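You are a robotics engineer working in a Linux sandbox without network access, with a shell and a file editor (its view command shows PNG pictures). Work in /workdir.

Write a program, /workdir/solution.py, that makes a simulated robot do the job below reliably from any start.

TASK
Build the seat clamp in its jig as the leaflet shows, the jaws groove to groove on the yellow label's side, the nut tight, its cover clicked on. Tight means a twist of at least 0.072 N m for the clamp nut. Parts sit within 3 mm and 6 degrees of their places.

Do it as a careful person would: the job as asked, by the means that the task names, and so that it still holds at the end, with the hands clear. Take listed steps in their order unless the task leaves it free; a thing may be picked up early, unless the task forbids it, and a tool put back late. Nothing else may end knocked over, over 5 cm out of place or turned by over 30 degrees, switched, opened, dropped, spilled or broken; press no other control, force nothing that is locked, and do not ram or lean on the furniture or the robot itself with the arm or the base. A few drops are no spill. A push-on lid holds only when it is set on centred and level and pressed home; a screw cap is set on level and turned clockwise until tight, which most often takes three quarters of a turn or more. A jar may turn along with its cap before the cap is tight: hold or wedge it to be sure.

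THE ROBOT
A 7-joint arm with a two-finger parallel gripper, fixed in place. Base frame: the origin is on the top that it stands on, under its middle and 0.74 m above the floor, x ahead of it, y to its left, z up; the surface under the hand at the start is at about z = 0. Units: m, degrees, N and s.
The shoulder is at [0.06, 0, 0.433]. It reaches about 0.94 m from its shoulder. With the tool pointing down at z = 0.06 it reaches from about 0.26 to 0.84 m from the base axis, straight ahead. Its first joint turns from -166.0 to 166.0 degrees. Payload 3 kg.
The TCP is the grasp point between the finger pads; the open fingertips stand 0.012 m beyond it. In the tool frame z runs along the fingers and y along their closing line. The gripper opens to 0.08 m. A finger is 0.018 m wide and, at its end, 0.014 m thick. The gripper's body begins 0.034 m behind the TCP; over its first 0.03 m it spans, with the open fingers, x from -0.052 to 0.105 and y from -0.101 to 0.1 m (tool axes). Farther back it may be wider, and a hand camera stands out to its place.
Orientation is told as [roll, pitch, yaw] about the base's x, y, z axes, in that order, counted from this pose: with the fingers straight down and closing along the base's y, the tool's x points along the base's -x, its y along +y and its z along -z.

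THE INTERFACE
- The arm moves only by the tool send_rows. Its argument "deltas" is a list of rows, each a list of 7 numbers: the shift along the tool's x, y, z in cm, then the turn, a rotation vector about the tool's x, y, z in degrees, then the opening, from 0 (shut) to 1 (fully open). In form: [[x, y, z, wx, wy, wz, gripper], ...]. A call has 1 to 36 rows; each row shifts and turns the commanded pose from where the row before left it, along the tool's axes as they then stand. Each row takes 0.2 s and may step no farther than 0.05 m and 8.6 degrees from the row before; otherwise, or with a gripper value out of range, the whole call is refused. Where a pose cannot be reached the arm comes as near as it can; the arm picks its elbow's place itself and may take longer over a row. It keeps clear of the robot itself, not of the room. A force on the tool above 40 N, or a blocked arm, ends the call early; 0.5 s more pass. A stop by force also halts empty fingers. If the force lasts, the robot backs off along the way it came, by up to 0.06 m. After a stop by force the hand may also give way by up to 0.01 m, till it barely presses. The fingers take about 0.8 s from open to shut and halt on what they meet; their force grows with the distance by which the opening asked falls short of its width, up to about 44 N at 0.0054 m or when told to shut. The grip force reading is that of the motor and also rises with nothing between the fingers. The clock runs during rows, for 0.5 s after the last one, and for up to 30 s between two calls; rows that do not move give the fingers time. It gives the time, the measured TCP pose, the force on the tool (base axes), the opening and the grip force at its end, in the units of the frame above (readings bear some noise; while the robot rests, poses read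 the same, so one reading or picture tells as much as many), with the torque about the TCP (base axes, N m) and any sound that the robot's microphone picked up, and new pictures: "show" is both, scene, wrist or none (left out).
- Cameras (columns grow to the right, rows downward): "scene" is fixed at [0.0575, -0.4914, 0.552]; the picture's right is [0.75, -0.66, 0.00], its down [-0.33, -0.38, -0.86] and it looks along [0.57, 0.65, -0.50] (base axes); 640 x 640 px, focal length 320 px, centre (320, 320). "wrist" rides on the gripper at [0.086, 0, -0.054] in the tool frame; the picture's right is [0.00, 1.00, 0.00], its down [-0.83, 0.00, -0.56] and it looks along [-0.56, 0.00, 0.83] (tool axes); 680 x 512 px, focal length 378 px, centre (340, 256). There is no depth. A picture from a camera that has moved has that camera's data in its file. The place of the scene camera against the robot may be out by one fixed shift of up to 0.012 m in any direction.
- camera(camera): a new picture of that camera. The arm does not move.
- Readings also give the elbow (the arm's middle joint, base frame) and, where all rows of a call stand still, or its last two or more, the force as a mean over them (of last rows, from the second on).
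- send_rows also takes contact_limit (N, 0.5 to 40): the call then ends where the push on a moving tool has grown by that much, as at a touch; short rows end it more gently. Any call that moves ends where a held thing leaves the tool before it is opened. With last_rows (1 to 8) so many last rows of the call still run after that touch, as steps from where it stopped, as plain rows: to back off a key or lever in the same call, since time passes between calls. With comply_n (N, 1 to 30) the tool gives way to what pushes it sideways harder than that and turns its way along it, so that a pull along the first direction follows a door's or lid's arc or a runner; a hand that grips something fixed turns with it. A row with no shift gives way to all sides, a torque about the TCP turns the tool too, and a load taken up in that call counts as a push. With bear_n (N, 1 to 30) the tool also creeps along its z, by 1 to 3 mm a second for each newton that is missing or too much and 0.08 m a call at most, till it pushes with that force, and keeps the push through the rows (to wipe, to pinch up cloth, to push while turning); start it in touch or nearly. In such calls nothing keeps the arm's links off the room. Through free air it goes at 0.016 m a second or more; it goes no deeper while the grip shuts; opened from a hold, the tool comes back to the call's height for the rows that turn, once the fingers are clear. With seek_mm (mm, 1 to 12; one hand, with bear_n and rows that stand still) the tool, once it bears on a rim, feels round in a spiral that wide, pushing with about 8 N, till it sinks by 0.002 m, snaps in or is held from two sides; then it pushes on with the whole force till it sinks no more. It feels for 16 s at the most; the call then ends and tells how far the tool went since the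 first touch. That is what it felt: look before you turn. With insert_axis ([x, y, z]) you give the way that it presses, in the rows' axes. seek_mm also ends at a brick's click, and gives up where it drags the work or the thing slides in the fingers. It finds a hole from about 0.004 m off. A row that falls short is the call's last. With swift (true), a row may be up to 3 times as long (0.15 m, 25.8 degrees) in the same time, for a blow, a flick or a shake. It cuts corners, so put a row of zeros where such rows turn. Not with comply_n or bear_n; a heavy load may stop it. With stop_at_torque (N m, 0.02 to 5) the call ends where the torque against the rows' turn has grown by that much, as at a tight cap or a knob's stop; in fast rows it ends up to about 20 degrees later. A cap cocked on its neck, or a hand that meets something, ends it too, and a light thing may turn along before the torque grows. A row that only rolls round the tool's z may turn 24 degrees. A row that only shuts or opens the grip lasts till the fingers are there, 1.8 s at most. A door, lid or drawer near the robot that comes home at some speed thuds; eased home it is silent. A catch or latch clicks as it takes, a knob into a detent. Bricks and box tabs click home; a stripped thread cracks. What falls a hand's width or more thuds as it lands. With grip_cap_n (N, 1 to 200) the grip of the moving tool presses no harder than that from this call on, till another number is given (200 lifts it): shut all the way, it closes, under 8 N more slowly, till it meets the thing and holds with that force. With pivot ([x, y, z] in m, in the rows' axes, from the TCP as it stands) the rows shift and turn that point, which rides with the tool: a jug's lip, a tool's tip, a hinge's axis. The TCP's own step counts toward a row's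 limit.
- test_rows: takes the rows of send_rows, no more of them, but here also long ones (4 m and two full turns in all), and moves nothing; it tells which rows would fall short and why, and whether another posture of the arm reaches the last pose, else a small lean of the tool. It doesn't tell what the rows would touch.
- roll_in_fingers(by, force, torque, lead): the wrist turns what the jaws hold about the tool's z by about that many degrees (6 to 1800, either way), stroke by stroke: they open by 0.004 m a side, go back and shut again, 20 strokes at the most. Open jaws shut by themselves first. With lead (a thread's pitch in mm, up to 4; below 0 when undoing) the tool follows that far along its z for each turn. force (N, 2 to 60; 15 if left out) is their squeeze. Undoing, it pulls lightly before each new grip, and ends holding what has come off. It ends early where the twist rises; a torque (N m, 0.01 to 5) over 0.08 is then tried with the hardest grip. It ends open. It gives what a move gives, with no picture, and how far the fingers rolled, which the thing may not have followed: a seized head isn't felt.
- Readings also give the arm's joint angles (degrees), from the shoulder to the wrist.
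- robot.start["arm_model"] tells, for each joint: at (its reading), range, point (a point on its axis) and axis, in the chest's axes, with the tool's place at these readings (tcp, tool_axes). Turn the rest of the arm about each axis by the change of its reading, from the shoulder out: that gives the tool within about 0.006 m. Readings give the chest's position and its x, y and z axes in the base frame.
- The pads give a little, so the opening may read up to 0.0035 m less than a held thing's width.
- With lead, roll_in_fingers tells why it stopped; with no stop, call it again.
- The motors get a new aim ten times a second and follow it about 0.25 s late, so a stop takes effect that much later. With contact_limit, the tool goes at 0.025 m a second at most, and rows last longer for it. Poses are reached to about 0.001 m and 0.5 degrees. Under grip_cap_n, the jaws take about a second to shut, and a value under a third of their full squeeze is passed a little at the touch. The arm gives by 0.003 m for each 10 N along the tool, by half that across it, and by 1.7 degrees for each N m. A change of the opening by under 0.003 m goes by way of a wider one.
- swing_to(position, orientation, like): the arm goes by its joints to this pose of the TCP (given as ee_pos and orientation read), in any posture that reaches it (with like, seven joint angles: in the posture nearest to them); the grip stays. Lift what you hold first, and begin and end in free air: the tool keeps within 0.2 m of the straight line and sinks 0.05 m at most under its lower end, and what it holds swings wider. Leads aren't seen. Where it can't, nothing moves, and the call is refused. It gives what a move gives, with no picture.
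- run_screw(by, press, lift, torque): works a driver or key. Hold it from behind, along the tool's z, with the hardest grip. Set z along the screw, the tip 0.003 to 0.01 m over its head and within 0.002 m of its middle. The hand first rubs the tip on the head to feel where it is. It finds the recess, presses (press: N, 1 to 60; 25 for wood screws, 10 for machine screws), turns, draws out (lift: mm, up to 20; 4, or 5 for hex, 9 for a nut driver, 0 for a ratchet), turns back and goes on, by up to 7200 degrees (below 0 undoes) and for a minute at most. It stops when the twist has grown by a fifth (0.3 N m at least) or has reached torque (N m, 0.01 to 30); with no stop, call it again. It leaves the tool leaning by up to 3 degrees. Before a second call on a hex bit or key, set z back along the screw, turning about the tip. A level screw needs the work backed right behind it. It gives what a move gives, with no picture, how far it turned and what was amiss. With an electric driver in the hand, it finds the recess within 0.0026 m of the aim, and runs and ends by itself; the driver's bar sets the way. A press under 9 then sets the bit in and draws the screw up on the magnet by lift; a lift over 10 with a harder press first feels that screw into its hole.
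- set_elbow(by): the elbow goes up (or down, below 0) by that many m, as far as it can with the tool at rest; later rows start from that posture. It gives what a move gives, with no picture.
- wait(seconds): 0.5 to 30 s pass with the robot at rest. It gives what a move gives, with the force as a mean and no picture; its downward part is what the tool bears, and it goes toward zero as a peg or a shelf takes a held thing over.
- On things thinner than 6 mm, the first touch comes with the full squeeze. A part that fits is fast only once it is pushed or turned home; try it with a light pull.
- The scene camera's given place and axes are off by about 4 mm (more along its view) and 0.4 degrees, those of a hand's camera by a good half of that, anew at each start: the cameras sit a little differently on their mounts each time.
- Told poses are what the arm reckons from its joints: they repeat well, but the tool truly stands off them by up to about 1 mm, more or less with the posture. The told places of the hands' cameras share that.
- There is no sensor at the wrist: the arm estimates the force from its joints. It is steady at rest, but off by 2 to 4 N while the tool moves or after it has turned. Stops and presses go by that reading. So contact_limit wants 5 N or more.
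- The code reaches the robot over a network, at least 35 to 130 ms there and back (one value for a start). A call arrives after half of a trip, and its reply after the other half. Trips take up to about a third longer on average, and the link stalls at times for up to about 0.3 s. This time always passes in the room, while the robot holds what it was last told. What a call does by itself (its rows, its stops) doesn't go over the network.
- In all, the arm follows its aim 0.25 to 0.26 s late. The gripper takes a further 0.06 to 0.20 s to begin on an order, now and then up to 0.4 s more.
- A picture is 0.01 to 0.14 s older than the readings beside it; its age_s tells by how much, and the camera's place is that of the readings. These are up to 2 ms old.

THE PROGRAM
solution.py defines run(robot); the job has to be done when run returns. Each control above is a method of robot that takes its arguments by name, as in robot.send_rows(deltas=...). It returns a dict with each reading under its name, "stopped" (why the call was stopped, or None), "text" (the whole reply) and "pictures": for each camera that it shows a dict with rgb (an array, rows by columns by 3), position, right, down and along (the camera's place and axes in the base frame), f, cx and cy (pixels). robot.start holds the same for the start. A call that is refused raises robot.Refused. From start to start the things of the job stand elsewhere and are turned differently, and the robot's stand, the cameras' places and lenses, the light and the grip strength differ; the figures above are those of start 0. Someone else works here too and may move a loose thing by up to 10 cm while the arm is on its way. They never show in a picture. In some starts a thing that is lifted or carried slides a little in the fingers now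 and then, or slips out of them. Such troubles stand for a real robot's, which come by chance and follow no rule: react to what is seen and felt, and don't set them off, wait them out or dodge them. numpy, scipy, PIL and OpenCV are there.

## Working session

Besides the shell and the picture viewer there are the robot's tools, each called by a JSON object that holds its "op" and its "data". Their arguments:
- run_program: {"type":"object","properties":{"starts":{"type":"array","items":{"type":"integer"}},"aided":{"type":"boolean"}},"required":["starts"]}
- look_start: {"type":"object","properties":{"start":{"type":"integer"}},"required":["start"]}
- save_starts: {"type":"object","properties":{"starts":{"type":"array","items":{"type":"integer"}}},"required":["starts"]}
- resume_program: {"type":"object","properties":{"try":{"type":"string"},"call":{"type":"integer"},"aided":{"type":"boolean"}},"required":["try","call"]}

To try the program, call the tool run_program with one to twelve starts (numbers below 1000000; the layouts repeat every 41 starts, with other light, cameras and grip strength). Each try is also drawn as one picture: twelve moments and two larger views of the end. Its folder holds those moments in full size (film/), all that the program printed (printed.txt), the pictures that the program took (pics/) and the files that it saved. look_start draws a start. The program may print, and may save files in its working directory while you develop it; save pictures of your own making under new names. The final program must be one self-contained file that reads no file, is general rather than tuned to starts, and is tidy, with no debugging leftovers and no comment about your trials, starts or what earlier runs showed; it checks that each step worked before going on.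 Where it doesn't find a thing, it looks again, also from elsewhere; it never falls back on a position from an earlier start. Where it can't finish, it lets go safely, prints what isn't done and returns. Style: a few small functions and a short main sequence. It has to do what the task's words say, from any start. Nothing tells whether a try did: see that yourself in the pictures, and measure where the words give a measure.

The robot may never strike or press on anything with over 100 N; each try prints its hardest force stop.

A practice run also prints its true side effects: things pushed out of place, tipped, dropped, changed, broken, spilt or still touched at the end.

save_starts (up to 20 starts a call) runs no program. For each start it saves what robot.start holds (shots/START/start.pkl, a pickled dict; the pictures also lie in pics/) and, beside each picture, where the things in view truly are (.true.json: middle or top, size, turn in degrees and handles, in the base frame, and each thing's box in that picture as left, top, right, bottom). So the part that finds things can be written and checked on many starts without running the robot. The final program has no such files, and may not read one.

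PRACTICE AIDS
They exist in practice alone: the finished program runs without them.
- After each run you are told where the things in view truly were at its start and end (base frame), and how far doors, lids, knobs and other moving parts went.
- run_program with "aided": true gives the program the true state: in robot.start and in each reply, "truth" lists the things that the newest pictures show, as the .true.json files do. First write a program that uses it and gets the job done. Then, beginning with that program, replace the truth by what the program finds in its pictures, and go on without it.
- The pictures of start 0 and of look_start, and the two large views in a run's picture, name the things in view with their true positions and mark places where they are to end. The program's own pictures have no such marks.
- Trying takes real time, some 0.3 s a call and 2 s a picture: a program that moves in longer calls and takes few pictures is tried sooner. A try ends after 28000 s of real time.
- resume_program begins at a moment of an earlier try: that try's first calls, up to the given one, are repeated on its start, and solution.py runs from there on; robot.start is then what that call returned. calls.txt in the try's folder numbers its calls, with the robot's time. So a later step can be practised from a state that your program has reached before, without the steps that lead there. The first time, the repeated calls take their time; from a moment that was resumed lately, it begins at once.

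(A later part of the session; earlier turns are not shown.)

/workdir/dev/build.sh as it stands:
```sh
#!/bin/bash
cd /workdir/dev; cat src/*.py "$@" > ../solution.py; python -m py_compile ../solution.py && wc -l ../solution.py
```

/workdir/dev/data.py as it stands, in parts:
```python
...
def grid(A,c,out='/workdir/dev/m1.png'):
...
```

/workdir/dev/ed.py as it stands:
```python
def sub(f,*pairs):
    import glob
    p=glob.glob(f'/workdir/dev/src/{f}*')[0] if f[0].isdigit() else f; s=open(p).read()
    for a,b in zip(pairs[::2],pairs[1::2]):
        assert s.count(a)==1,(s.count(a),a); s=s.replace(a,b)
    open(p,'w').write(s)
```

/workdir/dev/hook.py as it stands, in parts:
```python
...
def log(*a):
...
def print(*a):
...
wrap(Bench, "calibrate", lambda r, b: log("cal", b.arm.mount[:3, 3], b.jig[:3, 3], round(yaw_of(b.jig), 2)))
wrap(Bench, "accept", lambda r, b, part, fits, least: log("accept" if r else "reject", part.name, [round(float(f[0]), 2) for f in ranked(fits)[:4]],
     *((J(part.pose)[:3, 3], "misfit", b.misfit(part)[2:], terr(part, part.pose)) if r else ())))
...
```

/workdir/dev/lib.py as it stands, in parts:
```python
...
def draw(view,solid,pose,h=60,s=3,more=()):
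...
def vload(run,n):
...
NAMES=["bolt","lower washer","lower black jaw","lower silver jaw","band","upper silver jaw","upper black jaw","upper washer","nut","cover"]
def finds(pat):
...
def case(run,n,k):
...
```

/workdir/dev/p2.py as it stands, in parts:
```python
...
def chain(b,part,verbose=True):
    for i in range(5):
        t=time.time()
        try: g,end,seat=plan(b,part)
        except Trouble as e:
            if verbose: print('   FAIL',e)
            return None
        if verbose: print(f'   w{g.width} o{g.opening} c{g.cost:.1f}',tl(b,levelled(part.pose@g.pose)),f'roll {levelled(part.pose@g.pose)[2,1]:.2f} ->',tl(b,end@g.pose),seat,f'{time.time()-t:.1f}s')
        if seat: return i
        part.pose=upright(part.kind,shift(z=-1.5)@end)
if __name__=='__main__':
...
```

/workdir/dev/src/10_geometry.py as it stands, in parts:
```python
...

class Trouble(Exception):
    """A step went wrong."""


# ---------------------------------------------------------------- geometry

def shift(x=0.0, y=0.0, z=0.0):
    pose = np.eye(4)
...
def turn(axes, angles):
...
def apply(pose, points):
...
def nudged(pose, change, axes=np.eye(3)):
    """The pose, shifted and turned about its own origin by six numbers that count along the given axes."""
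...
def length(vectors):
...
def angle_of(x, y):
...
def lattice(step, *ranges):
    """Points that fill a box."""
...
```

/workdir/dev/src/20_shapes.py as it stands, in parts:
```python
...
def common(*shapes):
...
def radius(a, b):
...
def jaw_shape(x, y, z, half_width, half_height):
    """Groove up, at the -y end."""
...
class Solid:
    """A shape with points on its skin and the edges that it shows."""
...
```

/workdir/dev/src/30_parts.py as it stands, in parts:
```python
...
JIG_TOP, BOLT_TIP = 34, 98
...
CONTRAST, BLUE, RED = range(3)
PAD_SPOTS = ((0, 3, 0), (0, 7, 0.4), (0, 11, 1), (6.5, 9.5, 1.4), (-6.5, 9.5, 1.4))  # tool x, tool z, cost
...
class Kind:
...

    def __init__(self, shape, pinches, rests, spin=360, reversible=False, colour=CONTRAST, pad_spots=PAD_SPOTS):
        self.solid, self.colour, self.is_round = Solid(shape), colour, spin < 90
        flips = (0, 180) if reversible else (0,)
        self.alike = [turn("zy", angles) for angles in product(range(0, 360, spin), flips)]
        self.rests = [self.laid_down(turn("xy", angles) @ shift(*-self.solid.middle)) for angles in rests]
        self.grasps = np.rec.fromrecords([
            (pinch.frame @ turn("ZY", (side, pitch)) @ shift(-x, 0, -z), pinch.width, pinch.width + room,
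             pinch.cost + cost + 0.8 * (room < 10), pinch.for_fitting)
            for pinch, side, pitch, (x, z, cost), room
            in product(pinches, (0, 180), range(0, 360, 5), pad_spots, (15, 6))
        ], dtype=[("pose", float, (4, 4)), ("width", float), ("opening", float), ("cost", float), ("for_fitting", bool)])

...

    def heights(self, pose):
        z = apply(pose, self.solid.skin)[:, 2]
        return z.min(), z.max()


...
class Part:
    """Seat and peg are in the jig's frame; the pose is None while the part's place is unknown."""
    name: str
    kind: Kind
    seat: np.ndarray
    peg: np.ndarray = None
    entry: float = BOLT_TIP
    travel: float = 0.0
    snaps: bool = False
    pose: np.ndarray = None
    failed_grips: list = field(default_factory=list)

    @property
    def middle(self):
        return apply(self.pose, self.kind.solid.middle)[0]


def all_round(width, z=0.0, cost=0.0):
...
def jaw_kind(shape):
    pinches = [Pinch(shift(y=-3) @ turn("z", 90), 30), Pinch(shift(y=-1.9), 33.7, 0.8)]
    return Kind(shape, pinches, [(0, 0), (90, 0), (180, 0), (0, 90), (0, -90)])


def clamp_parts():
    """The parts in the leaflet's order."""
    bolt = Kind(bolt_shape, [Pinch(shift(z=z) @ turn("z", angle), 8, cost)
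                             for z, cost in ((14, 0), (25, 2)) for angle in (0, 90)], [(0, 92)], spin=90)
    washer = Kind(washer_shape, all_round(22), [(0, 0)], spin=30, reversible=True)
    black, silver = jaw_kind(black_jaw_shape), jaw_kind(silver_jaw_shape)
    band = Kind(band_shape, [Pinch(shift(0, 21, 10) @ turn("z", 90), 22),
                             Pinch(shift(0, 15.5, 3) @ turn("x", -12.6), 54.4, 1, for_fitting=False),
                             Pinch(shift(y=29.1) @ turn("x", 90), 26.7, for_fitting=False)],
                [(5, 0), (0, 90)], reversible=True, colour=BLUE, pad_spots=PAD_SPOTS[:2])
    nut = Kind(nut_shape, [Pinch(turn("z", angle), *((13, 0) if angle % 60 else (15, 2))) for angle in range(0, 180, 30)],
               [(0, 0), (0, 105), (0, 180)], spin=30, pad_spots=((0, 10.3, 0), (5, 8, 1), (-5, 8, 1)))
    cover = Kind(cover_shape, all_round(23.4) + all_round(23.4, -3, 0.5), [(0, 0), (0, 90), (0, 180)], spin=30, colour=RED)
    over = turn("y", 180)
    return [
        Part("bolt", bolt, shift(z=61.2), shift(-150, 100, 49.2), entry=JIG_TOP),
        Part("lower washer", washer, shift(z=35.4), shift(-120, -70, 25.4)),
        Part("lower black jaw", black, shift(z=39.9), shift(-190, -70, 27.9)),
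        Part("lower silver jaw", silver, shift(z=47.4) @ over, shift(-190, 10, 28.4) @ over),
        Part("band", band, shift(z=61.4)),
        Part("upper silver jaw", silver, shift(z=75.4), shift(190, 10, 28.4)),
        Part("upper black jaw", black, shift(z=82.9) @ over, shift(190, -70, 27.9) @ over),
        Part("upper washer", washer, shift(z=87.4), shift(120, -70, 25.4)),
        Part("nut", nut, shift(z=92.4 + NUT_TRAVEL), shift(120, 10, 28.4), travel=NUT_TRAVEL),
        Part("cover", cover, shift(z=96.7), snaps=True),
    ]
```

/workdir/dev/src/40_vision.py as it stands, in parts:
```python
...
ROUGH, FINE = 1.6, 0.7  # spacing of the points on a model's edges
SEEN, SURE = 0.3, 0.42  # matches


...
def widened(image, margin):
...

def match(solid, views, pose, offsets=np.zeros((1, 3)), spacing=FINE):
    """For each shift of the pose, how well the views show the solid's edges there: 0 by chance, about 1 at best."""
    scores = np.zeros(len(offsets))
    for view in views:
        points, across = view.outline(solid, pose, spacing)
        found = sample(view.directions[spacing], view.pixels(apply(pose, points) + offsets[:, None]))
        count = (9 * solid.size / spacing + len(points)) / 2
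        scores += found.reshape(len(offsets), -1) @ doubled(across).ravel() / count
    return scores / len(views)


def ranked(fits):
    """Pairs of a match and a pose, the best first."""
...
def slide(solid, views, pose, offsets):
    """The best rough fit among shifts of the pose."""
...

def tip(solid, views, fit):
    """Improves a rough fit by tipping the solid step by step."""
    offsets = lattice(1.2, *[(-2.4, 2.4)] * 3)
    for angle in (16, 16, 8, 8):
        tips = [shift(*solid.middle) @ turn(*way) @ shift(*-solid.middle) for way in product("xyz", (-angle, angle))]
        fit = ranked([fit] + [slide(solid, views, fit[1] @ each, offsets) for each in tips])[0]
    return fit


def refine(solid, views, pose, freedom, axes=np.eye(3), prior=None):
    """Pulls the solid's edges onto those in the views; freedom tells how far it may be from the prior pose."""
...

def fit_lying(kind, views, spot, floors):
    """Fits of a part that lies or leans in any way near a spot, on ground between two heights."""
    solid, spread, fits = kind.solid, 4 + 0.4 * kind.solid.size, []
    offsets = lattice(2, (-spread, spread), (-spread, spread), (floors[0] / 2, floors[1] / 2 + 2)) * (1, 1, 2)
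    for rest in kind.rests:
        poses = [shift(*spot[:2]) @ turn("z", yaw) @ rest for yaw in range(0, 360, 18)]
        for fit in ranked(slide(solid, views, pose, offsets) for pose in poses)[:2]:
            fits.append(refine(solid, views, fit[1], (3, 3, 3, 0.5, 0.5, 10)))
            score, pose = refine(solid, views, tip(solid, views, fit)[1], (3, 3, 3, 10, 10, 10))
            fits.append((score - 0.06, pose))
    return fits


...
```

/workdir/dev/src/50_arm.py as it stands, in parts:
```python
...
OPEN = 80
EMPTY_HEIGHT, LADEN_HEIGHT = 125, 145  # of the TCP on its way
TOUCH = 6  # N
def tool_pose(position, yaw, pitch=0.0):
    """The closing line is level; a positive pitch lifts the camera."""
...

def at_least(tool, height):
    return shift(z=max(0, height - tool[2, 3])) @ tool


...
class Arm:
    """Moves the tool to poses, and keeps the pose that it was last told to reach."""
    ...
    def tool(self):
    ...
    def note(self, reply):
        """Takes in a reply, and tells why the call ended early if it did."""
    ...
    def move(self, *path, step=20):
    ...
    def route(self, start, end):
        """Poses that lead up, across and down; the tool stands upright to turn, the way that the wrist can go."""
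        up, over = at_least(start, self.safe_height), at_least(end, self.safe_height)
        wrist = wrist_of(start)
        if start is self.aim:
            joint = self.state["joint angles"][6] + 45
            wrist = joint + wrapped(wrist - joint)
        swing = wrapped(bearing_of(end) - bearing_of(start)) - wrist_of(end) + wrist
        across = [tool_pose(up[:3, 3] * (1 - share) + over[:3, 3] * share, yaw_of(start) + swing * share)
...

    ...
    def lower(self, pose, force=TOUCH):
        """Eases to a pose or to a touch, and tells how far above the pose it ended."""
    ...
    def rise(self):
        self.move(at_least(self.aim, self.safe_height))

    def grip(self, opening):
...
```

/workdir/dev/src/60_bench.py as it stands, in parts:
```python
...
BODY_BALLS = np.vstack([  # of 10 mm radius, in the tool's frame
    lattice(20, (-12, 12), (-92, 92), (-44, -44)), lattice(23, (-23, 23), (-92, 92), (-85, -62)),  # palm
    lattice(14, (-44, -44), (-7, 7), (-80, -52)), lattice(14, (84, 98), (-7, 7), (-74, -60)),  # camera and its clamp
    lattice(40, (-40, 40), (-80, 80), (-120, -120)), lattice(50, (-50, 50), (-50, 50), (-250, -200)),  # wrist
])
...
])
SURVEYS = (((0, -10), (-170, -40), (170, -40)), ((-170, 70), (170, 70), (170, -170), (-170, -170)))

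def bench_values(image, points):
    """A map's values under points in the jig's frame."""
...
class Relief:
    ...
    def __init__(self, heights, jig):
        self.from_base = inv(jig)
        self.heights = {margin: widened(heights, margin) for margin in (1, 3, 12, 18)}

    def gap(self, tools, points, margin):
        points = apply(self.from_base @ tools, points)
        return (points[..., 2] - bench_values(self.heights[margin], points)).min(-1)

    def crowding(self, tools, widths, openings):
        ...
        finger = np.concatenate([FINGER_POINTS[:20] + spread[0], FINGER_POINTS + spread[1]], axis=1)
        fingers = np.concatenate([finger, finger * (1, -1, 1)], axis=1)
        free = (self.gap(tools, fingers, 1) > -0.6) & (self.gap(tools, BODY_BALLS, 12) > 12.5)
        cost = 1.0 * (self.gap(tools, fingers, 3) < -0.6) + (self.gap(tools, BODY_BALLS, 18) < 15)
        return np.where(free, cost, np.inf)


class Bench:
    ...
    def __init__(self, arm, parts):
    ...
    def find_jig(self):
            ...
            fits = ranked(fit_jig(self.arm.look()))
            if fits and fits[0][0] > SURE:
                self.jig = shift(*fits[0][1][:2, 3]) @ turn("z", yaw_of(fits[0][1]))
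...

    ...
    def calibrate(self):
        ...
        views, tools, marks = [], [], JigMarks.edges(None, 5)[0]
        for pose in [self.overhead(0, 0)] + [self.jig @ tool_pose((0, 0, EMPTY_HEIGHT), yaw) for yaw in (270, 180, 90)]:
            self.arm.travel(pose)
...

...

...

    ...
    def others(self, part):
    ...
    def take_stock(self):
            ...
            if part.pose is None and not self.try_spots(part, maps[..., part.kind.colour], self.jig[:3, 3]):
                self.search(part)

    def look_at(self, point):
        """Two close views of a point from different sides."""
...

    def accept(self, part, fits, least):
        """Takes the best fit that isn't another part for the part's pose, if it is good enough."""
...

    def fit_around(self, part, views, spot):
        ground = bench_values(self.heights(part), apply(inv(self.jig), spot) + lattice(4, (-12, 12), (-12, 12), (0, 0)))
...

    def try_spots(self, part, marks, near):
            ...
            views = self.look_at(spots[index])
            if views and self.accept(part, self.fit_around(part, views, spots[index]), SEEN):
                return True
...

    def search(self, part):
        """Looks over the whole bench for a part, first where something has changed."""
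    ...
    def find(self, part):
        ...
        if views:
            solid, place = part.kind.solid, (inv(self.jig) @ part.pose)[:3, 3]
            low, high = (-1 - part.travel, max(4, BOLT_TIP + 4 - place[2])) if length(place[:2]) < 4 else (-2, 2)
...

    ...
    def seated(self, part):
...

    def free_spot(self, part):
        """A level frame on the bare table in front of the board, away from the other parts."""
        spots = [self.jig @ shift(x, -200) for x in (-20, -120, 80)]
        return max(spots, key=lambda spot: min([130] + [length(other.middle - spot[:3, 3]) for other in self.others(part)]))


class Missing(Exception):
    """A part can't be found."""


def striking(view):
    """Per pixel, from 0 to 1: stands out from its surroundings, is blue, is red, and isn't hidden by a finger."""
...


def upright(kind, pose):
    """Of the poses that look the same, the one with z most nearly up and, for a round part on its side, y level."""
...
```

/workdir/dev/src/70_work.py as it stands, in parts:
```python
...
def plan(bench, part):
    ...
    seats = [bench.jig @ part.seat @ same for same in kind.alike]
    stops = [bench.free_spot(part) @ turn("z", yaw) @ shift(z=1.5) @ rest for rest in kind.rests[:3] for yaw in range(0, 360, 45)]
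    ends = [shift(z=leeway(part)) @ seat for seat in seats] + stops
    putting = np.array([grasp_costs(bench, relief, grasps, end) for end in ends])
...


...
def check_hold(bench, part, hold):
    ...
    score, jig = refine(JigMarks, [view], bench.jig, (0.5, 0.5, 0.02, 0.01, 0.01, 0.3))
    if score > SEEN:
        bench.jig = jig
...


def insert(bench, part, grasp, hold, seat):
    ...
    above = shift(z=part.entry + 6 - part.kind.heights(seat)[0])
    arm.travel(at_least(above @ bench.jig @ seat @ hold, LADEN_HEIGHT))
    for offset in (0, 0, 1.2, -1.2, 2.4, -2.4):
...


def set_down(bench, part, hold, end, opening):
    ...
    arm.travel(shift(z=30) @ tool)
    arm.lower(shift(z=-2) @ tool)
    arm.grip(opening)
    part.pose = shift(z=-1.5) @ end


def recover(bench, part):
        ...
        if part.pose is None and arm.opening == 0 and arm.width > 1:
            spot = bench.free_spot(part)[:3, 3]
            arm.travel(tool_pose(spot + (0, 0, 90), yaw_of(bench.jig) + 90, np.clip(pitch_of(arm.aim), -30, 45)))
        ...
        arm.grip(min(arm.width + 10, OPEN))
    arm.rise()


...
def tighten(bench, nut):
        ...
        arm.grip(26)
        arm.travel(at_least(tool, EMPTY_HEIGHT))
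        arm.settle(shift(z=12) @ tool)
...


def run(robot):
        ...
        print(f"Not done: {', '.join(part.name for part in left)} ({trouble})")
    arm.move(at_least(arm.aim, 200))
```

```bash
cd /workdir/dev; python - <<'EOF'
from ed import sub
sub('60','''    def gap(self, tools, points, margin):
        points = apply(self.from_base @ tools, points)
        return (points[..., 2] - bench_values(self.heights[margin], points)).min(-1)
''','''    def gaps(self, tools, points, heights):
        """How far the lowest of the points is above what is near to it, and above what is a little farther."""
        points = apply((self.from_base @ tools).astype("f4"), points.astype("f4"))
        return (points[..., 2:] - bench_values(heights, points)).min(-2).T
''',
"self.heights = {margin: widened(heights, margin) for margin in (1, 3, 12, 18)}",
"""self.for_fingers = np.dstack([widened(heights, 1), widened(heights, 3)])
        self.for_body = np.dstack([widened(heights, 12), widened(heights, 18)]) + 10""",
'''        fingers = np.concatenate([finger, finger * (1, -1, 1)], axis=1)
        free = (self.gap(tools, fingers, 1) > -0.6) & (self.gap(tools, BODY_BALLS, 12) > 12.5)
        cost = 1.0 * (self.gap(tools, fingers, 3) < -0.6) + (self.gap(tools, BODY_BALLS, 18) < 15)
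        return np.where(free, cost, np.inf)
''','''        fingers = self.gaps(tools, np.concatenate([finger, finger * (1, -1, 1)], axis=1), self.for_fingers)
        body = self.gaps(tools, BODY_BALLS, self.for_body)
        cost = (fingers[1] < -0.8) + np.clip((8 - body[1]) / 3, 0, 2)
        return np.where((fingers[0] > -0.8) & (body[0] > 2.5), cost, np.inf)
''',
'''    def free_spot(self, part):
        """A level frame on the bare table in front of the board, away from the other parts."""
        spots = [self.jig @ shift(x, -200) for x in (-20, -120, 80)]
        return max(spots, key=lambda spot: min([130] + [length(other.middle - spot[:3, 3]) for other in self.others(part)]))
''','''    def free_spot(self, part, places):
        """A level frame at the first of the places that is well away from the loose parts."""
        loose = [other.middle for other in self.others(part) if not self.seated(other)]
        spots = [self.jig @ shift(*place) for place in places]
        return max(spots, key=lambda spot: min([130] + [length(middle - spot[:3, 3]) for middle in loose]))
''',
"SURVEYS = (","""ON_TABLE = ((-20, -200, 0), (-120, -200, 0), (80, -200, 0))
ON_EDGE = ((-65, -90, 12), (65, -90, 12))  # of the board, where the hand can lean farther
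SURVEYS = (""")
sub('70','''    stops = [bench.free_spot(part) @ turn("z", yaw) @ shift(z=1.5) @ rest for rest in kind.rests[:3] for yaw in range(0, 360, 45)]
''','''    stops = [bench.free_spot(part, places) @ turn("z", yaw) @ rest
             for places, yaw, rest in product((ON_TABLE, ON_EDGE), range(0, 360, 90), kind.rests[:3])]
''',
"    arm.lower(shift(z=-2) @ tool)\n    arm.grip(opening)\n    part.pose = shift(z=-1.5) @ end","    arm.lower(shift(z=-0.5) @ tool)\n    arm.grip(opening)\n    part.pose = end",
"bench.free_spot(part)[:3, 3]","bench.free_spot(part, ON_TABLE)[:3, 3]")
sub('p2.py',"shift(z=-1.5)@end","nudged(end,np.random.randn(6)*(1,1,.4,.7,.7,3))")
EOF
OMP_NUM_THREADS=1 python p2.py | cut -c1-150
```

```text
018_start6 band
   w26.7 o41.7 c0.4 [-117.9 -134.7   20.6] yaw -105 pitch 20 roll -0.00 -> [-120.  -186.6   18. ] yaw 90 pitch -0 False 0.7s
   w54.4 o69.4 c1.4 [-112.7 -197.7   17.9] yaw -167 pitch -30 roll -0.00 -> [-65.  -96.1  30.6] yaw -90 pitch 60 False 0.5s
   w22.0 o37.0 c0.0 [-69.3 -89.5  38.1] yaw 178 pitch -6 roll -0.00 -> [ 0.  21.  74.4] yaw 90 pitch -0 True 0.5s
018_start19 cover
   w23.4 o38.4 c1.9 [314.2 -70.7  15.3] yaw 25 pitch -24 roll 0.00 -> [-65.  -98.9  33.6] yaw -90 pitch 65 False 7.5s
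   w23.4 o38.4 c1.0 [-65.5 -87.4  33.1] yaw -86 pitch -24 roll -0.00 -> [ -8.6   5.  101.3] yaw 150 pitch 65 True 7.0s
018_start37 cover
   w23.4 o38.4 c1.9 [127.  205.   16.7] yaw 101 pitch -21 roll 0.00 -> [ -11.9 -204.7   16.3] yaw 150 pitch -20 False 7.1s
   w23.4 o38.4 c1.0 [ -19.6 -204.7   16.4] yaw 88 pitch -31 roll 0.00 -> [-65.  -99.5  29.2] yaw -90 pitch 60 False 7.0s
   w23.4 o38.4 c1.0 [-65.7 -85.4  34. ] yaw -86 pitch -25 roll -0.00 -> [ -8.6  -5.  101.3] yaw -150 pitch 65 True 6.8s
018_start27 band
   w22.0 o37.0 c0.4 [-292.3   12.8   33.2] yaw -163 pitch -27 roll -0.21 -> [ 0.  15.6 75.9] yaw 90 pitch -50 True 0.6s
018_start38 band
   w22.0 o37.0 c0.4 [-294.4   22.3   31.8] yaw -3 pitch 30 roll 0.09 -> [ 0.  15.3 75.4] yaw -90 pitch 55 True 0.6s
bolt [-1.    0.   -0.03]
   w8.0 o23.0 c1.4 [-49.2 126.3  28.3] yaw -150 pitch -27 roll -0.00 -> [  0.  -11.4  73.3] yaw -90 pitch 65 True 0.8s
lower washer [0. 0. 1.]
   w22.0 o37.0 c1.0 [-60. 120.  24.] yaw 90 pitch 0 roll 0.00 -> [-0.   0.  46.4] yaw 90 pitch 0 True 3.2s
lower black jaw [0. 0. 1.]
   w30.0 o45.0 c1.0 [-59.4 119.   26.5] yaw 120 pitch 0 roll 0.00 -> [ 0.  -3.  50.9] yaw 90 pitch 0 True 1.1s
lower black jaw [0. 1. 0.]
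   w30.0 o45.0 c0.4 [-58.  116.5  33.2] yaw -60 pitch 35 roll -0.00 -> [ 0.   2.7 43.9] yaw -90 pitch -55 True 1.0s
lower black jaw [ 0.  0. -1.]
   w30.0 o45.0 c1.0 [-60.6 121.   26.4] yaw 120 pitch 0 roll 0.00 -> [-65.  -88.9  26.5] yaw 90 pitch 0 False 1.1s
   w30.0 o45.0 c1.4 [-64.4 -93.5  26. ] yaw -93 pitch 60 roll -0.00 -> [ -20.  -210.4   20.4] yaw 90 pitch -30 False 0.9s
   w30.0 o45.0 c0.0 [ -21.4 -197.6   18.6] yaw 91 pitch 40 roll 0.00 -> [ 0.  -0.7 41.8] yaw -90 pitch -50 True 0.9s
lower black jaw [-1.  0.  0.]
   w33.7 o48.7 c1.8 [-56.  122.3  36.7] yaw -150 pitch -25 roll -0.00 -> [-10.   -1.9  44.5] yaw 180 pitch 65 True 1.1s
lower black jaw [1. 0. 0.]
   w33.7 o48.7 c2.2 [-51.  125.2  31.7] yaw -150 pitch -30 roll -0.00 -> [-65.  -95.   25.8] yaw -90 pitch 60 False 1.1s
   w30.0 o45.0 c1.4 [-63.2 -89.3  26.9] yaw 6 pitch -30 roll 0.00 -> [ -65.  -101.5   26.6] yaw -90 pitch 60 False 0.9s
   w30.0 o45.0 c0.4 [-63.6 -86.3  34. ] yaw 87 pitch 36 roll 0.00 -> [ 0.   2.7 43.9] yaw -90 pitch -55 True 0.9s
lower silver jaw [0. 0. 1.]
   w30.0 o45.0 c1.0 [-59.4 119.   26.9] yaw 120 pitch 0 roll 0.00 -> [-65.  -88.9  26.9] yaw -90 pitch -0 False 1.1s
   w30.0 o45.0 c1.4 [-67.  -88.4  27.7] yaw 90 pitch -36 roll 0.00 -> [ -65.  -101.5   27.9] yaw -90 pitch 55 False 0.9s
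   w30.0 o45.0 c1.4 [-64.5 -89.   39.2] yaw -94 pitch -26 roll -0.00 -> [ 0.   8.4 45.5] yaw 90 pitch 65 True 1.0s
lower silver jaw [0. 1. 0.]
   w30.0 o45.0 c1.0 [-63.2 125.5  36.8] yaw 120 pitch 35 roll 0.00 -> [ 0.   6.  53.7] yaw -90 pitch -55 True 1.1s
lower silver jaw [ 0.  0. -1.]
   w30.0 o45.0 c1.0 [-60.6 121.   26.9] yaw -60 pitch -0 roll -0.00 -> [ 0.  -3.  58.4] yaw 90 pitch 0 True 1.1s
lower silver jaw [-1.  0.  0.]
   w33.7 o48.7 c2.2 [-51.  125.2  32. ] yaw -150 pitch -30 roll -0.00 -> [-65.  -95.   26.3] yaw -90 pitch 60 False 1.1s
   w30.0 o45.0 c1.0 [-65.4 -89.1  26.5] yaw 179 pitch -0 roll -0.00 -> [-65.  -88.9  26.9] yaw -90 pitch -0 False 0.9s
   w30.0 o45.0 c1.4 [-64.2 -96.2  25.9] yaw -93 pitch 59 roll -0.00 -> [ -20.  -210.4   20.7] yaw 90 pitch -30 False 0.9s
   w30.0 o45.0 c0.0 [ -19.6 -198.5   17.7] yaw 89 pitch 40 roll 0.00 -> [ 0.  -0.7 49.3] yaw -90 pitch -50 True 0.9s
lower silver jaw [1. 0. 0.]
   w33.7 o48.7 c1.8 [-56.  122.3  37. ] yaw -150 pitch -25 roll -0.00 -> [-10.   -1.9  52. ] yaw -180 pitch 65 True 1.1s
upper silver jaw [0. 0. 1.]
   w30.0 o45.0 c1.0 [-59.9 119.9  26.9] yaw 120 pitch 5 roll 0.00 -> [-0.  -2.  86.4] yaw 90 pitch 5 True 1.1s
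upper silver jaw [0. 1. 0.]
   w30.0 o45.0 c0.0 [-59.4 118.9  30.5] yaw -60 pitch 25 roll -0.00 -> [ 0.  -0.3 76.7] yaw -90 pitch -65 True 1.1s
upper silver jaw [ 0.  0. -1.]
   w30.0 o45.0 c1.0 [-60.6 121.   26.9] yaw -60 pitch -0 roll -0.00 -> [-65.  -88.9  26.9] yaw -90 pitch -0 False 1.1s
   w30.0 o45.0 c1.4 [-64.3 -92.4  26.5] yaw -91 pitch 56 roll -0.00 -> [ -65.  -100.8   31.8] yaw 90 pitch -35 False 0.9s
   w30.0 o45.0 c0.0 [-64.9 -89.5  30.6] yaw 97 pitch 24 roll 0.00 -> [ 0.  -0.3 76.7] yaw -90 pitch -65 True 0.9s
upper silver jaw [-1.  0.  0.]
   FAIL no grasp reaches it
upper silver jaw [1. 0. 0.]
   FAIL no grasp reaches it
upper washer [0. 0. 1.]
   w22.0 o37.0 c1.0 [-60. 120.  24.] yaw 90 pitch 0 roll 0.00 -> [ 0.   0.  98.4] yaw 90 pitch 0 True 3.6s
nut [0. 0. 1.]
   w13.0 o28.0 c0.0 [-60.  120.   26.5] yaw 180 pitch 0 roll -0.00 -> [ -0.   -0.  110.3] yaw 90 pitch 0 True 2.3s
nut [-0.97  0.   -0.26]
   w13.0 o28.0 c0.0 [-61.2 114.4  28.1] yaw -158 pitch 20 roll -0.00 -> [ -16.2 -195.8   16.1] yaw -8 pitch 18 False 2.3s
   w15.0 o30.0 c2.0 [ -25.6 -198.3   15.5] yaw -179 pitch 40 roll 0.00 -> [  8.1   4.7 104.4] yaw -150 pitch -65 True 2.2s
nut [-0.  0. -1.]
   FAIL no grasp reaches it
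```

```bash
cd /workdir/dev; cat > st.py <<'EOF'
import glob,re,sys,numpy as np,collections
np.set_printoptions(precision=1,suppress=True,linewidth=200)
R=collections.defaultdict(list)
def vec(s): return np.array(s.split(),float)
for f in sorted(glob.glob(f'/workdir/runs/{sys.argv[1]}/log.txt')):
    for l in open(f):
        m=re.search(r'\] plan ([a-z ]+) w ',l)
        if m: name=m[1]; tot=np.zeros(6); n=0
        m=re.search(r'\] hold \[(.*?)\] \[(.*?)\]( ERR \[(.*?)\])?',l)
        if m:
            tot=tot+np.r_[vec(m[1]),vec(m[2])]; n+=1
            if n==2: R[name].append(np.r_[tot,vec(m[4]) if m[4] else [0,0,0]])
            if n==3 or (n==2 and (abs(tot[:3]).max()>1.3 or abs(tot[3:]).max()>3)): print(f.split('/')[-2],name,n,tot,l[:22],m[4])
for k,v in R.items():
    v=np.array(v); print(f'{k:18s}',len(v),'drift',v[:,:6].mean(0),'sd',v[:,:6].std(0),'err',v[:,6:].mean(0),v[:,6:].std(0))
EOF
python st.py '01[78]*'
```

```text
017_start0 upper silver jaw 2 [-1.9 -0.3  0.8 -0.4 -0.9  0.7] [353s 529r v52] hold [  0.7  1.8 -0.3
017_start0 upper silver jaw 3 [-2.  -0.3  0.8 -0.3 -0.9  0.7] [360s 544r v53] hold [  0.8  1.4 -1. 
018_start3 bolt 3 [ 0.2 -0.3 -0.3 -0.1 -0.6 -0.4] [102s 172r v18] hold [  0.7 -0.5  0.3
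018_start3 lower silver jaw 2 [ 2.7 -0.1 -0.2  0.  -1.1 -0.5] [268s 434r v40] hold [ 0.2 0.3 0.2
018_start37 upper washer 2 [-0.6 -0.3  1.6  3.3 -1.3 -0.1] [484s 824r v66] hold [  0.1  1.  -0.3
018_start5 lower washer 2 [-0.6  0.3  1.9 -0.7 -0.4  0.4] [145s 249r v25] hold [  0.1 -0.3 -0.3
bolt               10 drift [ 0.  -0.1 -0.2 -0.  -0.6 -0.2] sd [0.1 0.2 0.1 0.1 0.3 0.1] err [ 0.2 -0.1 -0.2] [0.5 0.6 0.4]
lower washer       10 drift [-0.1 -0.1  0.1 -0.1 -0.3  0. ] sd [0.2 0.2 0.6 0.6 0.3 0.1] err [0.3 0.1 0.3] [0.3 0.7 0.4]
lower black jaw    10 drift [-0.2 -0.1 -0.2  0.1 -0.8  0. ] sd [0.1 0.2 0.3 0.2 0.3 0.3] err [ 0.2 -0.3  0.5] [0.5 0.5 0.5]
lower silver jaw   10 drift [-0.2  0.   0.   0.1 -0.5 -0.4] sd [1.  0.2 0.1 0.4 0.3 0.3] err [ 0.1  0.4 -0. ] [0.4 0.3 0.3]
band               7 drift [-0.3 -0.1  0.1 -0.2 -0.1 -0.3] sd [0.4 0.2 0.3 0.3 0.7 0.3] err [ 0.2 -0.4  0.2] [0.3 0.7 0.4]
upper silver jaw   7 drift [-0.7 -0.2  0.2 -0.1 -0.2  0.2] sd [0.6 0.2 0.4 0.3 0.5 0.3] err [ 0.3  0.2 -0.3] [0.3 1.  0.2]
upper black jaw    7 drift [-0.4 -0.2  0.  -0.1 -0.1 -0. ] sd [0.4 0.2 0.2 0.2 0.6 0.2] err [0.1 0.  0.4] [0.3 0.3 0.5]
upper washer       7 drift [-0.2 -0.1  0.   0.4 -0.4 -0. ] sd [0.3 0.2 0.7 1.2 0.5 0. ] err [ 0.3 -0.3  0.3] [0.3 0.8 0.6]
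nut                7 drift [-0.1 -0.1  0.2  0.   0.2 -0. ] sd [0.1 0.2 0.2 0.1 0.2 0.1] err [0.3 0.  0.2] [0.3 0.3 0.4]
cover              5 drift [-0.4 -0.   0.1  0.1  0.4  0. ] sd [0.2 0.1 0.5 0.1 0.3 0. ] err [ 0.3  0.5 -0.3] [0.4 0.5 0.4]
```

```bash
cd /workdir/dev; cat >> lib.py <<'EOF'
def holds(pat):
    """(run, view number, part index, hold as the program believed right after the pick) for each first look at a held part"""
    out=[]
    for f in sorted(glob.glob(f'/workdir/runs/{pat}/log.txt')):
        run=f.split('/')[-2]; first=False
        for l in open(f):
            m=re.search(r'\] plan ([a-z ]+) w .*-> \[(.*?)\] yaw (\S+) pitch (\S+)',l)
            if m: k=NAMES.index(m[1]); tool=tool_pose(np.array(m[2].split(),float),float(m[3]),float(m[4]))
            m=re.search(r'\] picked .*\[(.*?)\]',l)
            if m: off=np.array(m[1].split(),float); first=2
            m=re.search(r' v(\d+)\] hold',l)
            if m and first: first-=1; out.append((run,int(m[1]),k,tool@shift(*off)))
    return out
EOF
cat > g3.py <<'EOF'
from lib import *
P=clamp_parts(); H=[h for h in holds('01[78]*') if h[2] in (3,5) and h[0] not in('018_start3','018_start5')][::2]
D=[vload(h[0],h[1]) for h in H]
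F=[case(*c) for c in finds('01[78]*') if c[2] in(3,5) and c[0]!='018_start5'][::3]
ims=[]
for hw,hh,end,gy in ((15,3.9,18.75,11.9),(14.8,3.9,18.75,11.9),(15,3.7,18.75,11.9),(15,3.9,18.4,11.9),(15,3.9,18.75,11.5),(15,3.9,18.75,12.3),(14.8,3.75,18.5,11.9),(14.6,3.75,18.3,11.7)):
    def sh(x,y,z):
        plate = common(radius(x, np.maximum(y, 0)) - hw, -end - y, abs(z) - hh)
        j=common(plate, 4.45 - common(abs(x), abs(y)), 3.5 - radius(y + gy, z - hh - 1.3))
        s=abs(np.sin(9*np.arctan2(y,x)))*radius(x,y)/9-.6
        return common(j, -common(s, abs(radius(x, y) - 10.6) - 3, z + hh-1.3))
    so=Solid(sh); r=[]
    for h,d in zip(H,D):
        e=d['tool']@inv(h[3])@P[h[2]].seat; s,p=refine(so,[d['view']],e,(2,1,8,2,10,2),d['tool'][:3,:3])
        r.append(np.r_[s,(p-e)[:3,3]@d['tool'][:3,:3]])
        if len(ims)<6: ims.append(draw(d['view'],so,p,100,3))
    r=np.array(r); print(hw,hh,end,gy,'hand',r.mean(0),r.std(0),'free',np.mean([refine(so,vs,p,(1.5,1.5,1.5,3,3,6))[0] for vs,p,d in F]).round(3))
grid(ims[:4],2)
EOF
OMP_NUM_THREADS=1 python g3.py
```

```text
15 3.9 18.75 11.9 hand [ 0.53 -0.71 -0.09  0.01] [0.02 0.68 0.16 0.51] free 0.483
14.8 3.9 18.75 11.9 hand [ 0.54 -0.13 -0.1  -0.38] [0.03 0.6  0.16 0.44] free 0.477
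15 3.7 18.75 11.9 hand [ 0.51 -0.04 -0.05 -0.54] [0.04 0.7  0.19 0.54] free 0.481
15 3.9 18.4 11.9 hand [ 0.49 -0.47 -0.05 -0.06] [0.04 0.59 0.2  0.39] free 0.452
15 3.9 18.75 11.5 hand [ 0.52 -0.7  -0.08 -0.  ] [0.02 0.66 0.16 0.49] free 0.483
15 3.9 18.75 12.3 hand [ 0.52 -0.7  -0.08  0.01] [0.02 0.65 0.16 0.48] free 0.465
14.8 3.75 18.5 11.9 hand [ 0.53  0.57 -0.07 -0.9 ] [0.03 0.64 0.17 0.5 ] free 0.44
14.6 3.75 18.3 11.7 hand [ 0.53  1.38 -0.09 -1.43] [0.03 0.58 0.18 0.44] free 0.409
```

View /workdir/dev/m1.png

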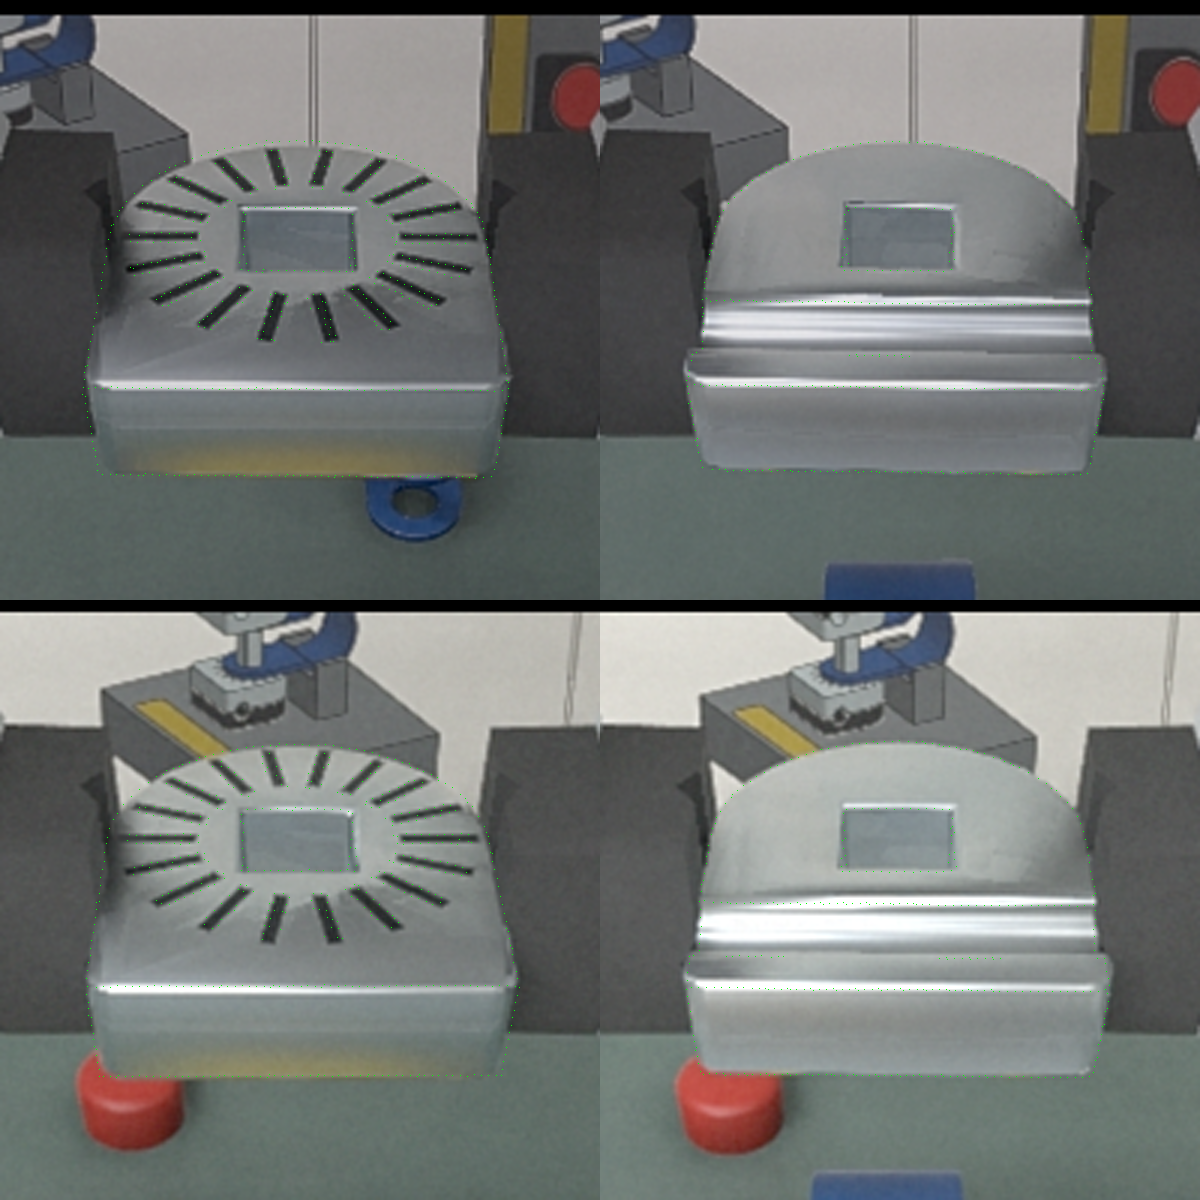

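```bash
cd /workdir/dev; python - <<'EOF'
from ed import sub
sub('20',"jaw_shape(x, y, z, 15, 3.9)","jaw_shape(x, y, z, 14.9, 3.8)")
EOF
cat > g4.py <<'EOF'
from lib import *
import collections
P=clamp_parts(); R=collections.defaultdict(list)
def loc(so,vs,pose,zr=(-2,2)): return refine(so,vs,slide(so,vs,pose,lattice(1,(-2,2),(-2,2),zr))[1],(1.5,1.5,1.5,3,3,6))
seen=set()
for c in finds('01[78]_start[0135]'):
    vs,pose,d=case(*c); k=c[2]
    if pose is None: continue
    seat=length((inv(d['jig'])@pose)[:2,3])<5
    if seat or (c[0],k) in seen: continue
    seen.add((c[0],k))
    for j in {2:[1],3:[0,2],6:[5],8:[7]}.get(k,[]):
        p=d['jig']@P[j].peg
        for jj in ([j,8] if j in(1,7) else [j]):
            pp=p@shift(z=3*(jj==8))
            R[NAMES[jj],'peg'].append((loc(P[jj].kind.solid,vs,pp)[0],ranked(fit_lying(P[jj].kind,vs,p[:3,3],(12,24)))[0][0]))
    if k==4:
        for j in (0,1,2,3,4,8,9):
            p=d['jig']@shift(0,62,12); R[NAMES[j],'cleat'].append((0,ranked(fit_lying(P[j].kind,vs,p[:3,3],(12,34)))[0][0]))
    if k in(1,2,5,8,9):
        for j in (1,2,3,8,9):
            if P[j].kind is not P[k].kind: R[NAMES[j],'on '+NAMES[k]].append((0,ranked(fit_lying(P[j].kind,vs,pose[:3,3],(12,24) if k!=9 else (0,12)))[0][0]))
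for k,v in sorted(R.items()): print(k,np.array(v).max(0))
EOF
export OMP_NUM_THREADS=1; (python g2.py '01[78]_start[01356]' > o1.txt &  python g4.py; wait); cat o1.txt
```

```text
Still running in the background as job /tmp/bash_jobs.1000/ff41b2cdbc4a (pid 3868).
```

```bash
cat /tmp/bash_jobs.1000/ff41b2cdbc4a/std* | cut -c1-110
```

```text
('band', 'cleat') [0.   0.64]
('bolt', 'cleat') [0.   0.23]
('bolt', 'peg') [0.03 0.09]
('cover', 'cleat') [0.   0.23]
('cover', 'on lower black jaw') [0.   0.27]
('cover', 'on lower washer') [0.  0.3]
('cover', 'on nut') [0.   0.17]
('cover', 'on upper silver jaw') [0.   0.27]
('lower black jaw', 'cleat') [0.   0.23]
('lower black jaw', 'on cover') [0.  0.2]
('lower black jaw', 'on lower washer') [0.  0.1]
('lower black jaw', 'on nut') [0.   0.09]
('lower black jaw', 'on upper silver jaw') [0.   0.44]
('lower black jaw', 'peg') [0.08 0.08]
('lower silver jaw', 'cleat') [0.   0.25]
('lower silver jaw', 'on cover') [0.  0.2]
('lower silver jaw', 'on lower black jaw') [0.   0.47]
('lower silver jaw', 'on lower washer') [0.  0.1]
('lower silver jaw', 'on nut') [0.   0.09]
('lower washer', 'cleat') [0.   0.11]
('lower washer', 'on cover') [0.   0.36]
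('lower washer', 'on lower black jaw') [0.   0.24]
('lower washer', 'on nut') [0.   0.23]
('lower washer', 'on upper silver jaw') [0.   0.24]
('lower washer', 'peg') [0.21 0.21]
('nut', 'cleat') [0.   0.21]
('nut', 'on cover') [0.   0.19]
('nut', 'on lower black jaw') [0.   0.23]
('nut', 'on lower washer') [0.   0.23]
('nut', 'on upper silver jaw') [0.   0.21]
('nut', 'peg') [0.27 0.29]
('upper silver jaw', 'peg') [0.04 0.09]
('upper washer', 'peg') [0.19 0.2 ]
bolt               free true 0.31-0.33 margin flip 0.13 rot -0.01 r90 -0.01 next-absent 0.00 [0.15 0.16 0.13 0
bolt               seat true 0.34-0.37 margin flip 0.12 rot -0.01 r90 0.00 next-absent 0.07 [0.13 0.13 0.14 0.
lower washer       free true 0.64-0.66 margin flip 0.00 rot -0.01 r90 -0.02 next-absent 0.00 [0.   0.01 0.01 0
lower washer       seat true 0.34-0.38 margin flip -0.01 rot -0.01 r90 -0.01 next-absent 0.14 [-0.01 -0.01 -0.
lower black jaw    free true 0.45-0.53 margin flip 0.05 rot 0.30 r90 0.25 next-absent 0.00 [0.06 0.06 0.05 0.0
lower black jaw    seat true 0.43-0.50 margin flip 0.06 rot 0.29 r90 0.29 next-absent 0.11 [0.07 0.07 0.06 0.0
lower silver jaw   free true 0.47-0.51 margin flip 0.07 rot 0.18 r90 0.20 next-absent 0.00 [0.12 0.13 0.14 0.1
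lower silver jaw   seat true 0.43-0.50 margin flip 0.08 rot 0.15 r90 0.27 next-absent 0.05 [0.13 0.12 0.13 0.0
band               free true 0.55-0.70 margin flip -0.01 rot 0.40 r90 0.40 next-absent 0.00 [ 0.   -0.   -0.  
band               seat true 0.40-0.45 margin flip -0.02 rot 0.34 r90 0.28 next-absent 0.08 [-0.   -0.02  0.  
upper silver jaw   free true 0.47-0.55 margin flip 0.25 rot 0.32 r90 0.26 next-absent 0.00 [0.26 0.27 0.27 0.2
upper silver jaw   seat true 0.30-0.42 margin flip -0.13 rot 0.21 r90 0.16 next-absent 0.19 [ 0.19  0.14  0.16
upper black jaw    free true 0.44-0.49 margin flip 0.06 rot 0.27 r90 0.24 next-absent 0.00 [0.07 0.08 0.06 0.0
upper black jaw    seat true 0.36-0.40 margin flip 0.05 rot 0.22 r90 0.19 next-absent 0.12 [0.09 0.1  0.05 0.0
upper washer       free true 0.57-0.67 margin flip 0.00 rot -0.01 r90 -0.01 next-absent 0.00 [0.01 0.01 0.   0
upper washer       seat true 0.48-0.51 margin flip 0.00 rot -0.01 r90 -0.01 next-absent 0.08 [0.01 0.   0.01 0
nut                free true 0.48-0.59 margin flip 0.31 rot -0.03 r90 0.12 next-absent 0.00 [0.34 0.36 0.31 0.
nut                seat true 0.53-0.57 margin flip 0.31 rot 0.01 r90 0.23 next-absent 0.20 [0.41 0.32 0.31 0.3
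cover              free true 0.51-0.54 margin flip 0.08 rot -0.01 r90 -0.00 next-absent 0.00 [0.09 0.12 0.08 0
```

```bash
cd /workdir/dev; python - <<'EOF'
from ed import sub
sub('30','''    def __init__(self, shape, pinches, rests, spin=360, reversible=False, colour=CONTRAST, pad_spots=PAD_SPOTS):
        self.solid, self.colour, self.is_round = Solid(shape), colour, spin < 90
''','''    def __init__(self, shape, pinches, rests, least_match, spin=360, reversible=False, colour=CONTRAST, pad_spots=PAD_SPOTS):
        self.solid, self.least_match, self.colour = Solid(shape), least_match, colour
        self.is_round, self.reversible = spin < 90, reversible
''',
"(0, 90), (0, -90)])","(0, 90), (0, -90)], 0.28)","[(0, 92)], spin","[(0, 92)], 0.24, spin","[(0, 0)], spin","[(0, 0)], 0.28, spin",
"[(5, 0), (0, 90)],","[(5, 0), (0, 90)], 0.3,","(0, 180)], spin=30, pad_spots=((0, 10.3, 0), (5, 8, 1), (-5, 8, 1)))","(0, 180)], 0.34, spin=30, pad_spots=((0, 10.3, 0), *PAD_SPOTS[3:]))",
"(0, 180)], spin=30, colour","(0, 180)], 0.33, spin=30, colour",
"shift(z=39.9), ","shift(z=39.9) @ ahead, ","shift(z=47.4) @ over","shift(z=47.4) @ ahead @ over",
'''    over = turn("y", 180)
''','''    over = turn("y", 180)
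    ahead = turn("z", 2.5)  # the nut drags the bolt and the lower jaws round by the pocket's play
''',
'''    def heights(self, pose):
        z =''','''    def upright(self, pose):
        """Of the poses that look the same, the one with z upwards and, for a round part on its side, y level."""
        if self.reversible and pose[2, 2] < 0:
            pose = pose @ turn("y", 180)
        if self.is_round and abs(pose[2, 2]) < 0.9:
            pose = pose @ turn("z", angle_of(pose[2, 0], pose[2, 1]))
        return pose

    def heights(self, pose):
        z =''')
sub('10','''class Trouble(Exception):
    """A step went wrong."""
''','''class Trouble(Exception):
    """A step went wrong, and may be tried again."""


class Missing(Exception):
    """A thing can't be found anywhere."""
''')
s=open('src/60_bench.py').read()
st=s[s.index("def striking"):s.index("def upright")]
s=s[:s.index("class Missing")]
open('src/60_bench.py','w').write(s)
sub('40',"def match(solid",st+"def match(solid","SEEN, SURE = 0.3, 0.42  # matches\n","JIG_MATCH = 0.36\n",
"def fit_lying(",'''def fit_near(kind, views, pose, low, high):
    """Fits of a part about as it was last known or else upside down, somewhat lower or higher."""
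    offsets, spins = lattice(1, (-2, 2), (-2, 2), (low, high)), (0, 20, 40) if kind.is_round else (0,)
    for flip, bonus in ((0, 0.03), (180, 0)):
        rough = ranked(slide(kind.solid, views, pose @ turn("zy", (spin, flip)), offsets) for spin in spins)[0]
        score, fitted = refine(kind.solid, views, rough[1], (1.5, 1.5, 1.5, 3, 3, 6))
        yield score + bonus, fitted


def fit_lying(''',
'''    """Improves a rough fit by tipping the solid step by step."""
    offsets = lattice(1.2, *[(-2.4, 2.4)] * 3)
''','''    """A fit found by tipping the solid step by step; it counts for less, since parts seldom lean."""
    offsets = lattice(1.2, *[(-2.4, 2.4)] * 3)
    fit = slide(solid, views, pose, offsets)
''',"def tip(solid, views, fit):","def fit_leaning(solid, views, pose):",
'''for each in tips])[0]
    return fit
''','''for each in tips])[0]
    score, pose = refine(solid, views, fit[1], (3, 3, 3, 10, 10, 10))
    return score - 0.05, pose
''',
'''        for fit in ranked(slide(solid, views, pose, offsets) for pose in poses)[:2]:
            fits.append(refine(solid, views, fit[1], (3, 3, 3, 0.5, 0.5, 10)))
            score, pose = refine(solid, views, tip(solid, views, fit)[1], (3, 3, 3, 10, 10, 10))
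            fits.append((score - 0.06, pose))
''','''        for _, pose in ranked(slide(solid, views, pose, offsets) for pose in poses)[:2]:
            fits += [refine(solid, views, pose, (3, 3, 3, 0.5, 0.5, 10)), fit_leaning(solid, views, pose)]
''')
s=open('src/60_bench.py').read()
a=s.index("    def accept("); b=s.index("    def fit_around")
s=s[:a]+'''    def accept(self, part, fits, margin=0.0):
        """Takes the best fit that isn't another part for the part's pose, if it is good enough."""
        for score, pose in ranked(fits):
            middle = apply(pose, part.kind.solid.middle)[0]
            taken = any(length(middle - other.middle) < (2.5 if self.seated(other) else 7) for other in self.others(part))
            if score >= part.kind.least_match + margin and not taken:
                part.pose = part.kind.upright(pose)
                return True
        return False

'''+s[b:]
a=s.index("            solid, place = part.kind.solid"); b=s.index("        self.search(part)\n\n    def misfit")
s=s[:a]+'''            place = (inv(self.jig) @ part.pose)[:3, 3]
            span = (-1 - part.travel, max(4, BOLT_TIP + 4 - place[2])) if length(place[:2]) < 4 else (-2, 2)
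            fits = list(fit_near(part.kind, views, part.pose, *span))
            if self.accept(part, fits, 0.09):
                return
            fits += [fit_leaning(part.kind.solid, views, fits[0][1]), *self.fit_around(part, views, part.middle)]
            if self.accept(part, fits):
                return
'''+s[b:]
s=s.replace("spots[index]), SEEN)","spots[index]))").replace("fits[0][0] > SURE","fits[0][0] > JIG_MATCH").replace("EMPTY_HEIGHT","LOOK_HEIGHT")
open('src/60_bench.py','w').write(s)
sub('50',"EMPTY_HEIGHT, LADEN_HEIGHT = 125, 145  # of the TCP on its way","LOOK_HEIGHT, TRAVEL_HEIGHT = 125, 140  # of the TCP",
'''    @property
    def safe_height(self):
        return EMPTY_HEIGHT if self.opening else LADEN_HEIGHT

''','',"def at_least(tool, height):\n    return shift(z=max(0, height - tool[2, 3])) @ tool","def raised(tool):\n    return shift(z=max(0, TRAVEL_HEIGHT - tool[2, 3])) @ tool",
"at_least(start, self.safe_height), at_least(end, self.safe_height)","raised(start), raised(end)","at_least(self.aim, self.safe_height)","raised(self.aim)")
sub('70',"score > SEEN","score > JIG_MATCH","at_least(above @ bench.jig @ seat @ hold, LADEN_HEIGHT)","raised(above @ bench.jig @ seat @ hold)",
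"at_least(tool, EMPTY_HEIGHT)","raised(tool)","    arm.move(at_least(arm.aim, 200))\n","    arm.rise()\n")
sub('hook.py',"fits, least:","fits, *a:")
sub('p2.py',"upright(part.kind,","part.kind.upright(")
EOF
cat > x1.py <<'EOF'

def run(robot):
    arm = Arm(robot); P = builtins.print
    def show(tag):
        r = robot.send_rows(deltas=[[0.0] * 6 + [arm.width / 80]], show="wrist")
        P(tag, [(t["name"][-5:], t["yaw"], t["centre"][2]) for t in r["truth"] if t["name"] in ("clamp nut", "square bolt", "post band", "black jaw")])
    P(robot.start["ee_pos"], robot.start["width"]); show("start")
    for tq in (0.04, 0.06, 0.08, 0.1, 0.12, 0.15, 0.2, 0.3, 0.5):
        r = robot.roll_in_fingers(by=90, torque=tq, lead=1.25); arm.note(r)
        show(f"{tq} {r['stopped']} {r.get('fingers rolled')} {r.get('heard')}")
    P(r["text"])
EOF
./build.sh hook.py x1.py; sed -n 374,381p ../runs/017_start0/calls.txt
```

```text
1180 ../solution.py
374 707.7 s send_rows
375 709.9 s send_rows
376 710.7 s send_rows
377 711.5 s send_rows
378 712.3 s send_rows
379 714.1 s send_rows
380 727.1 s roll_in_fingers
381 728.1 s send_rows
```

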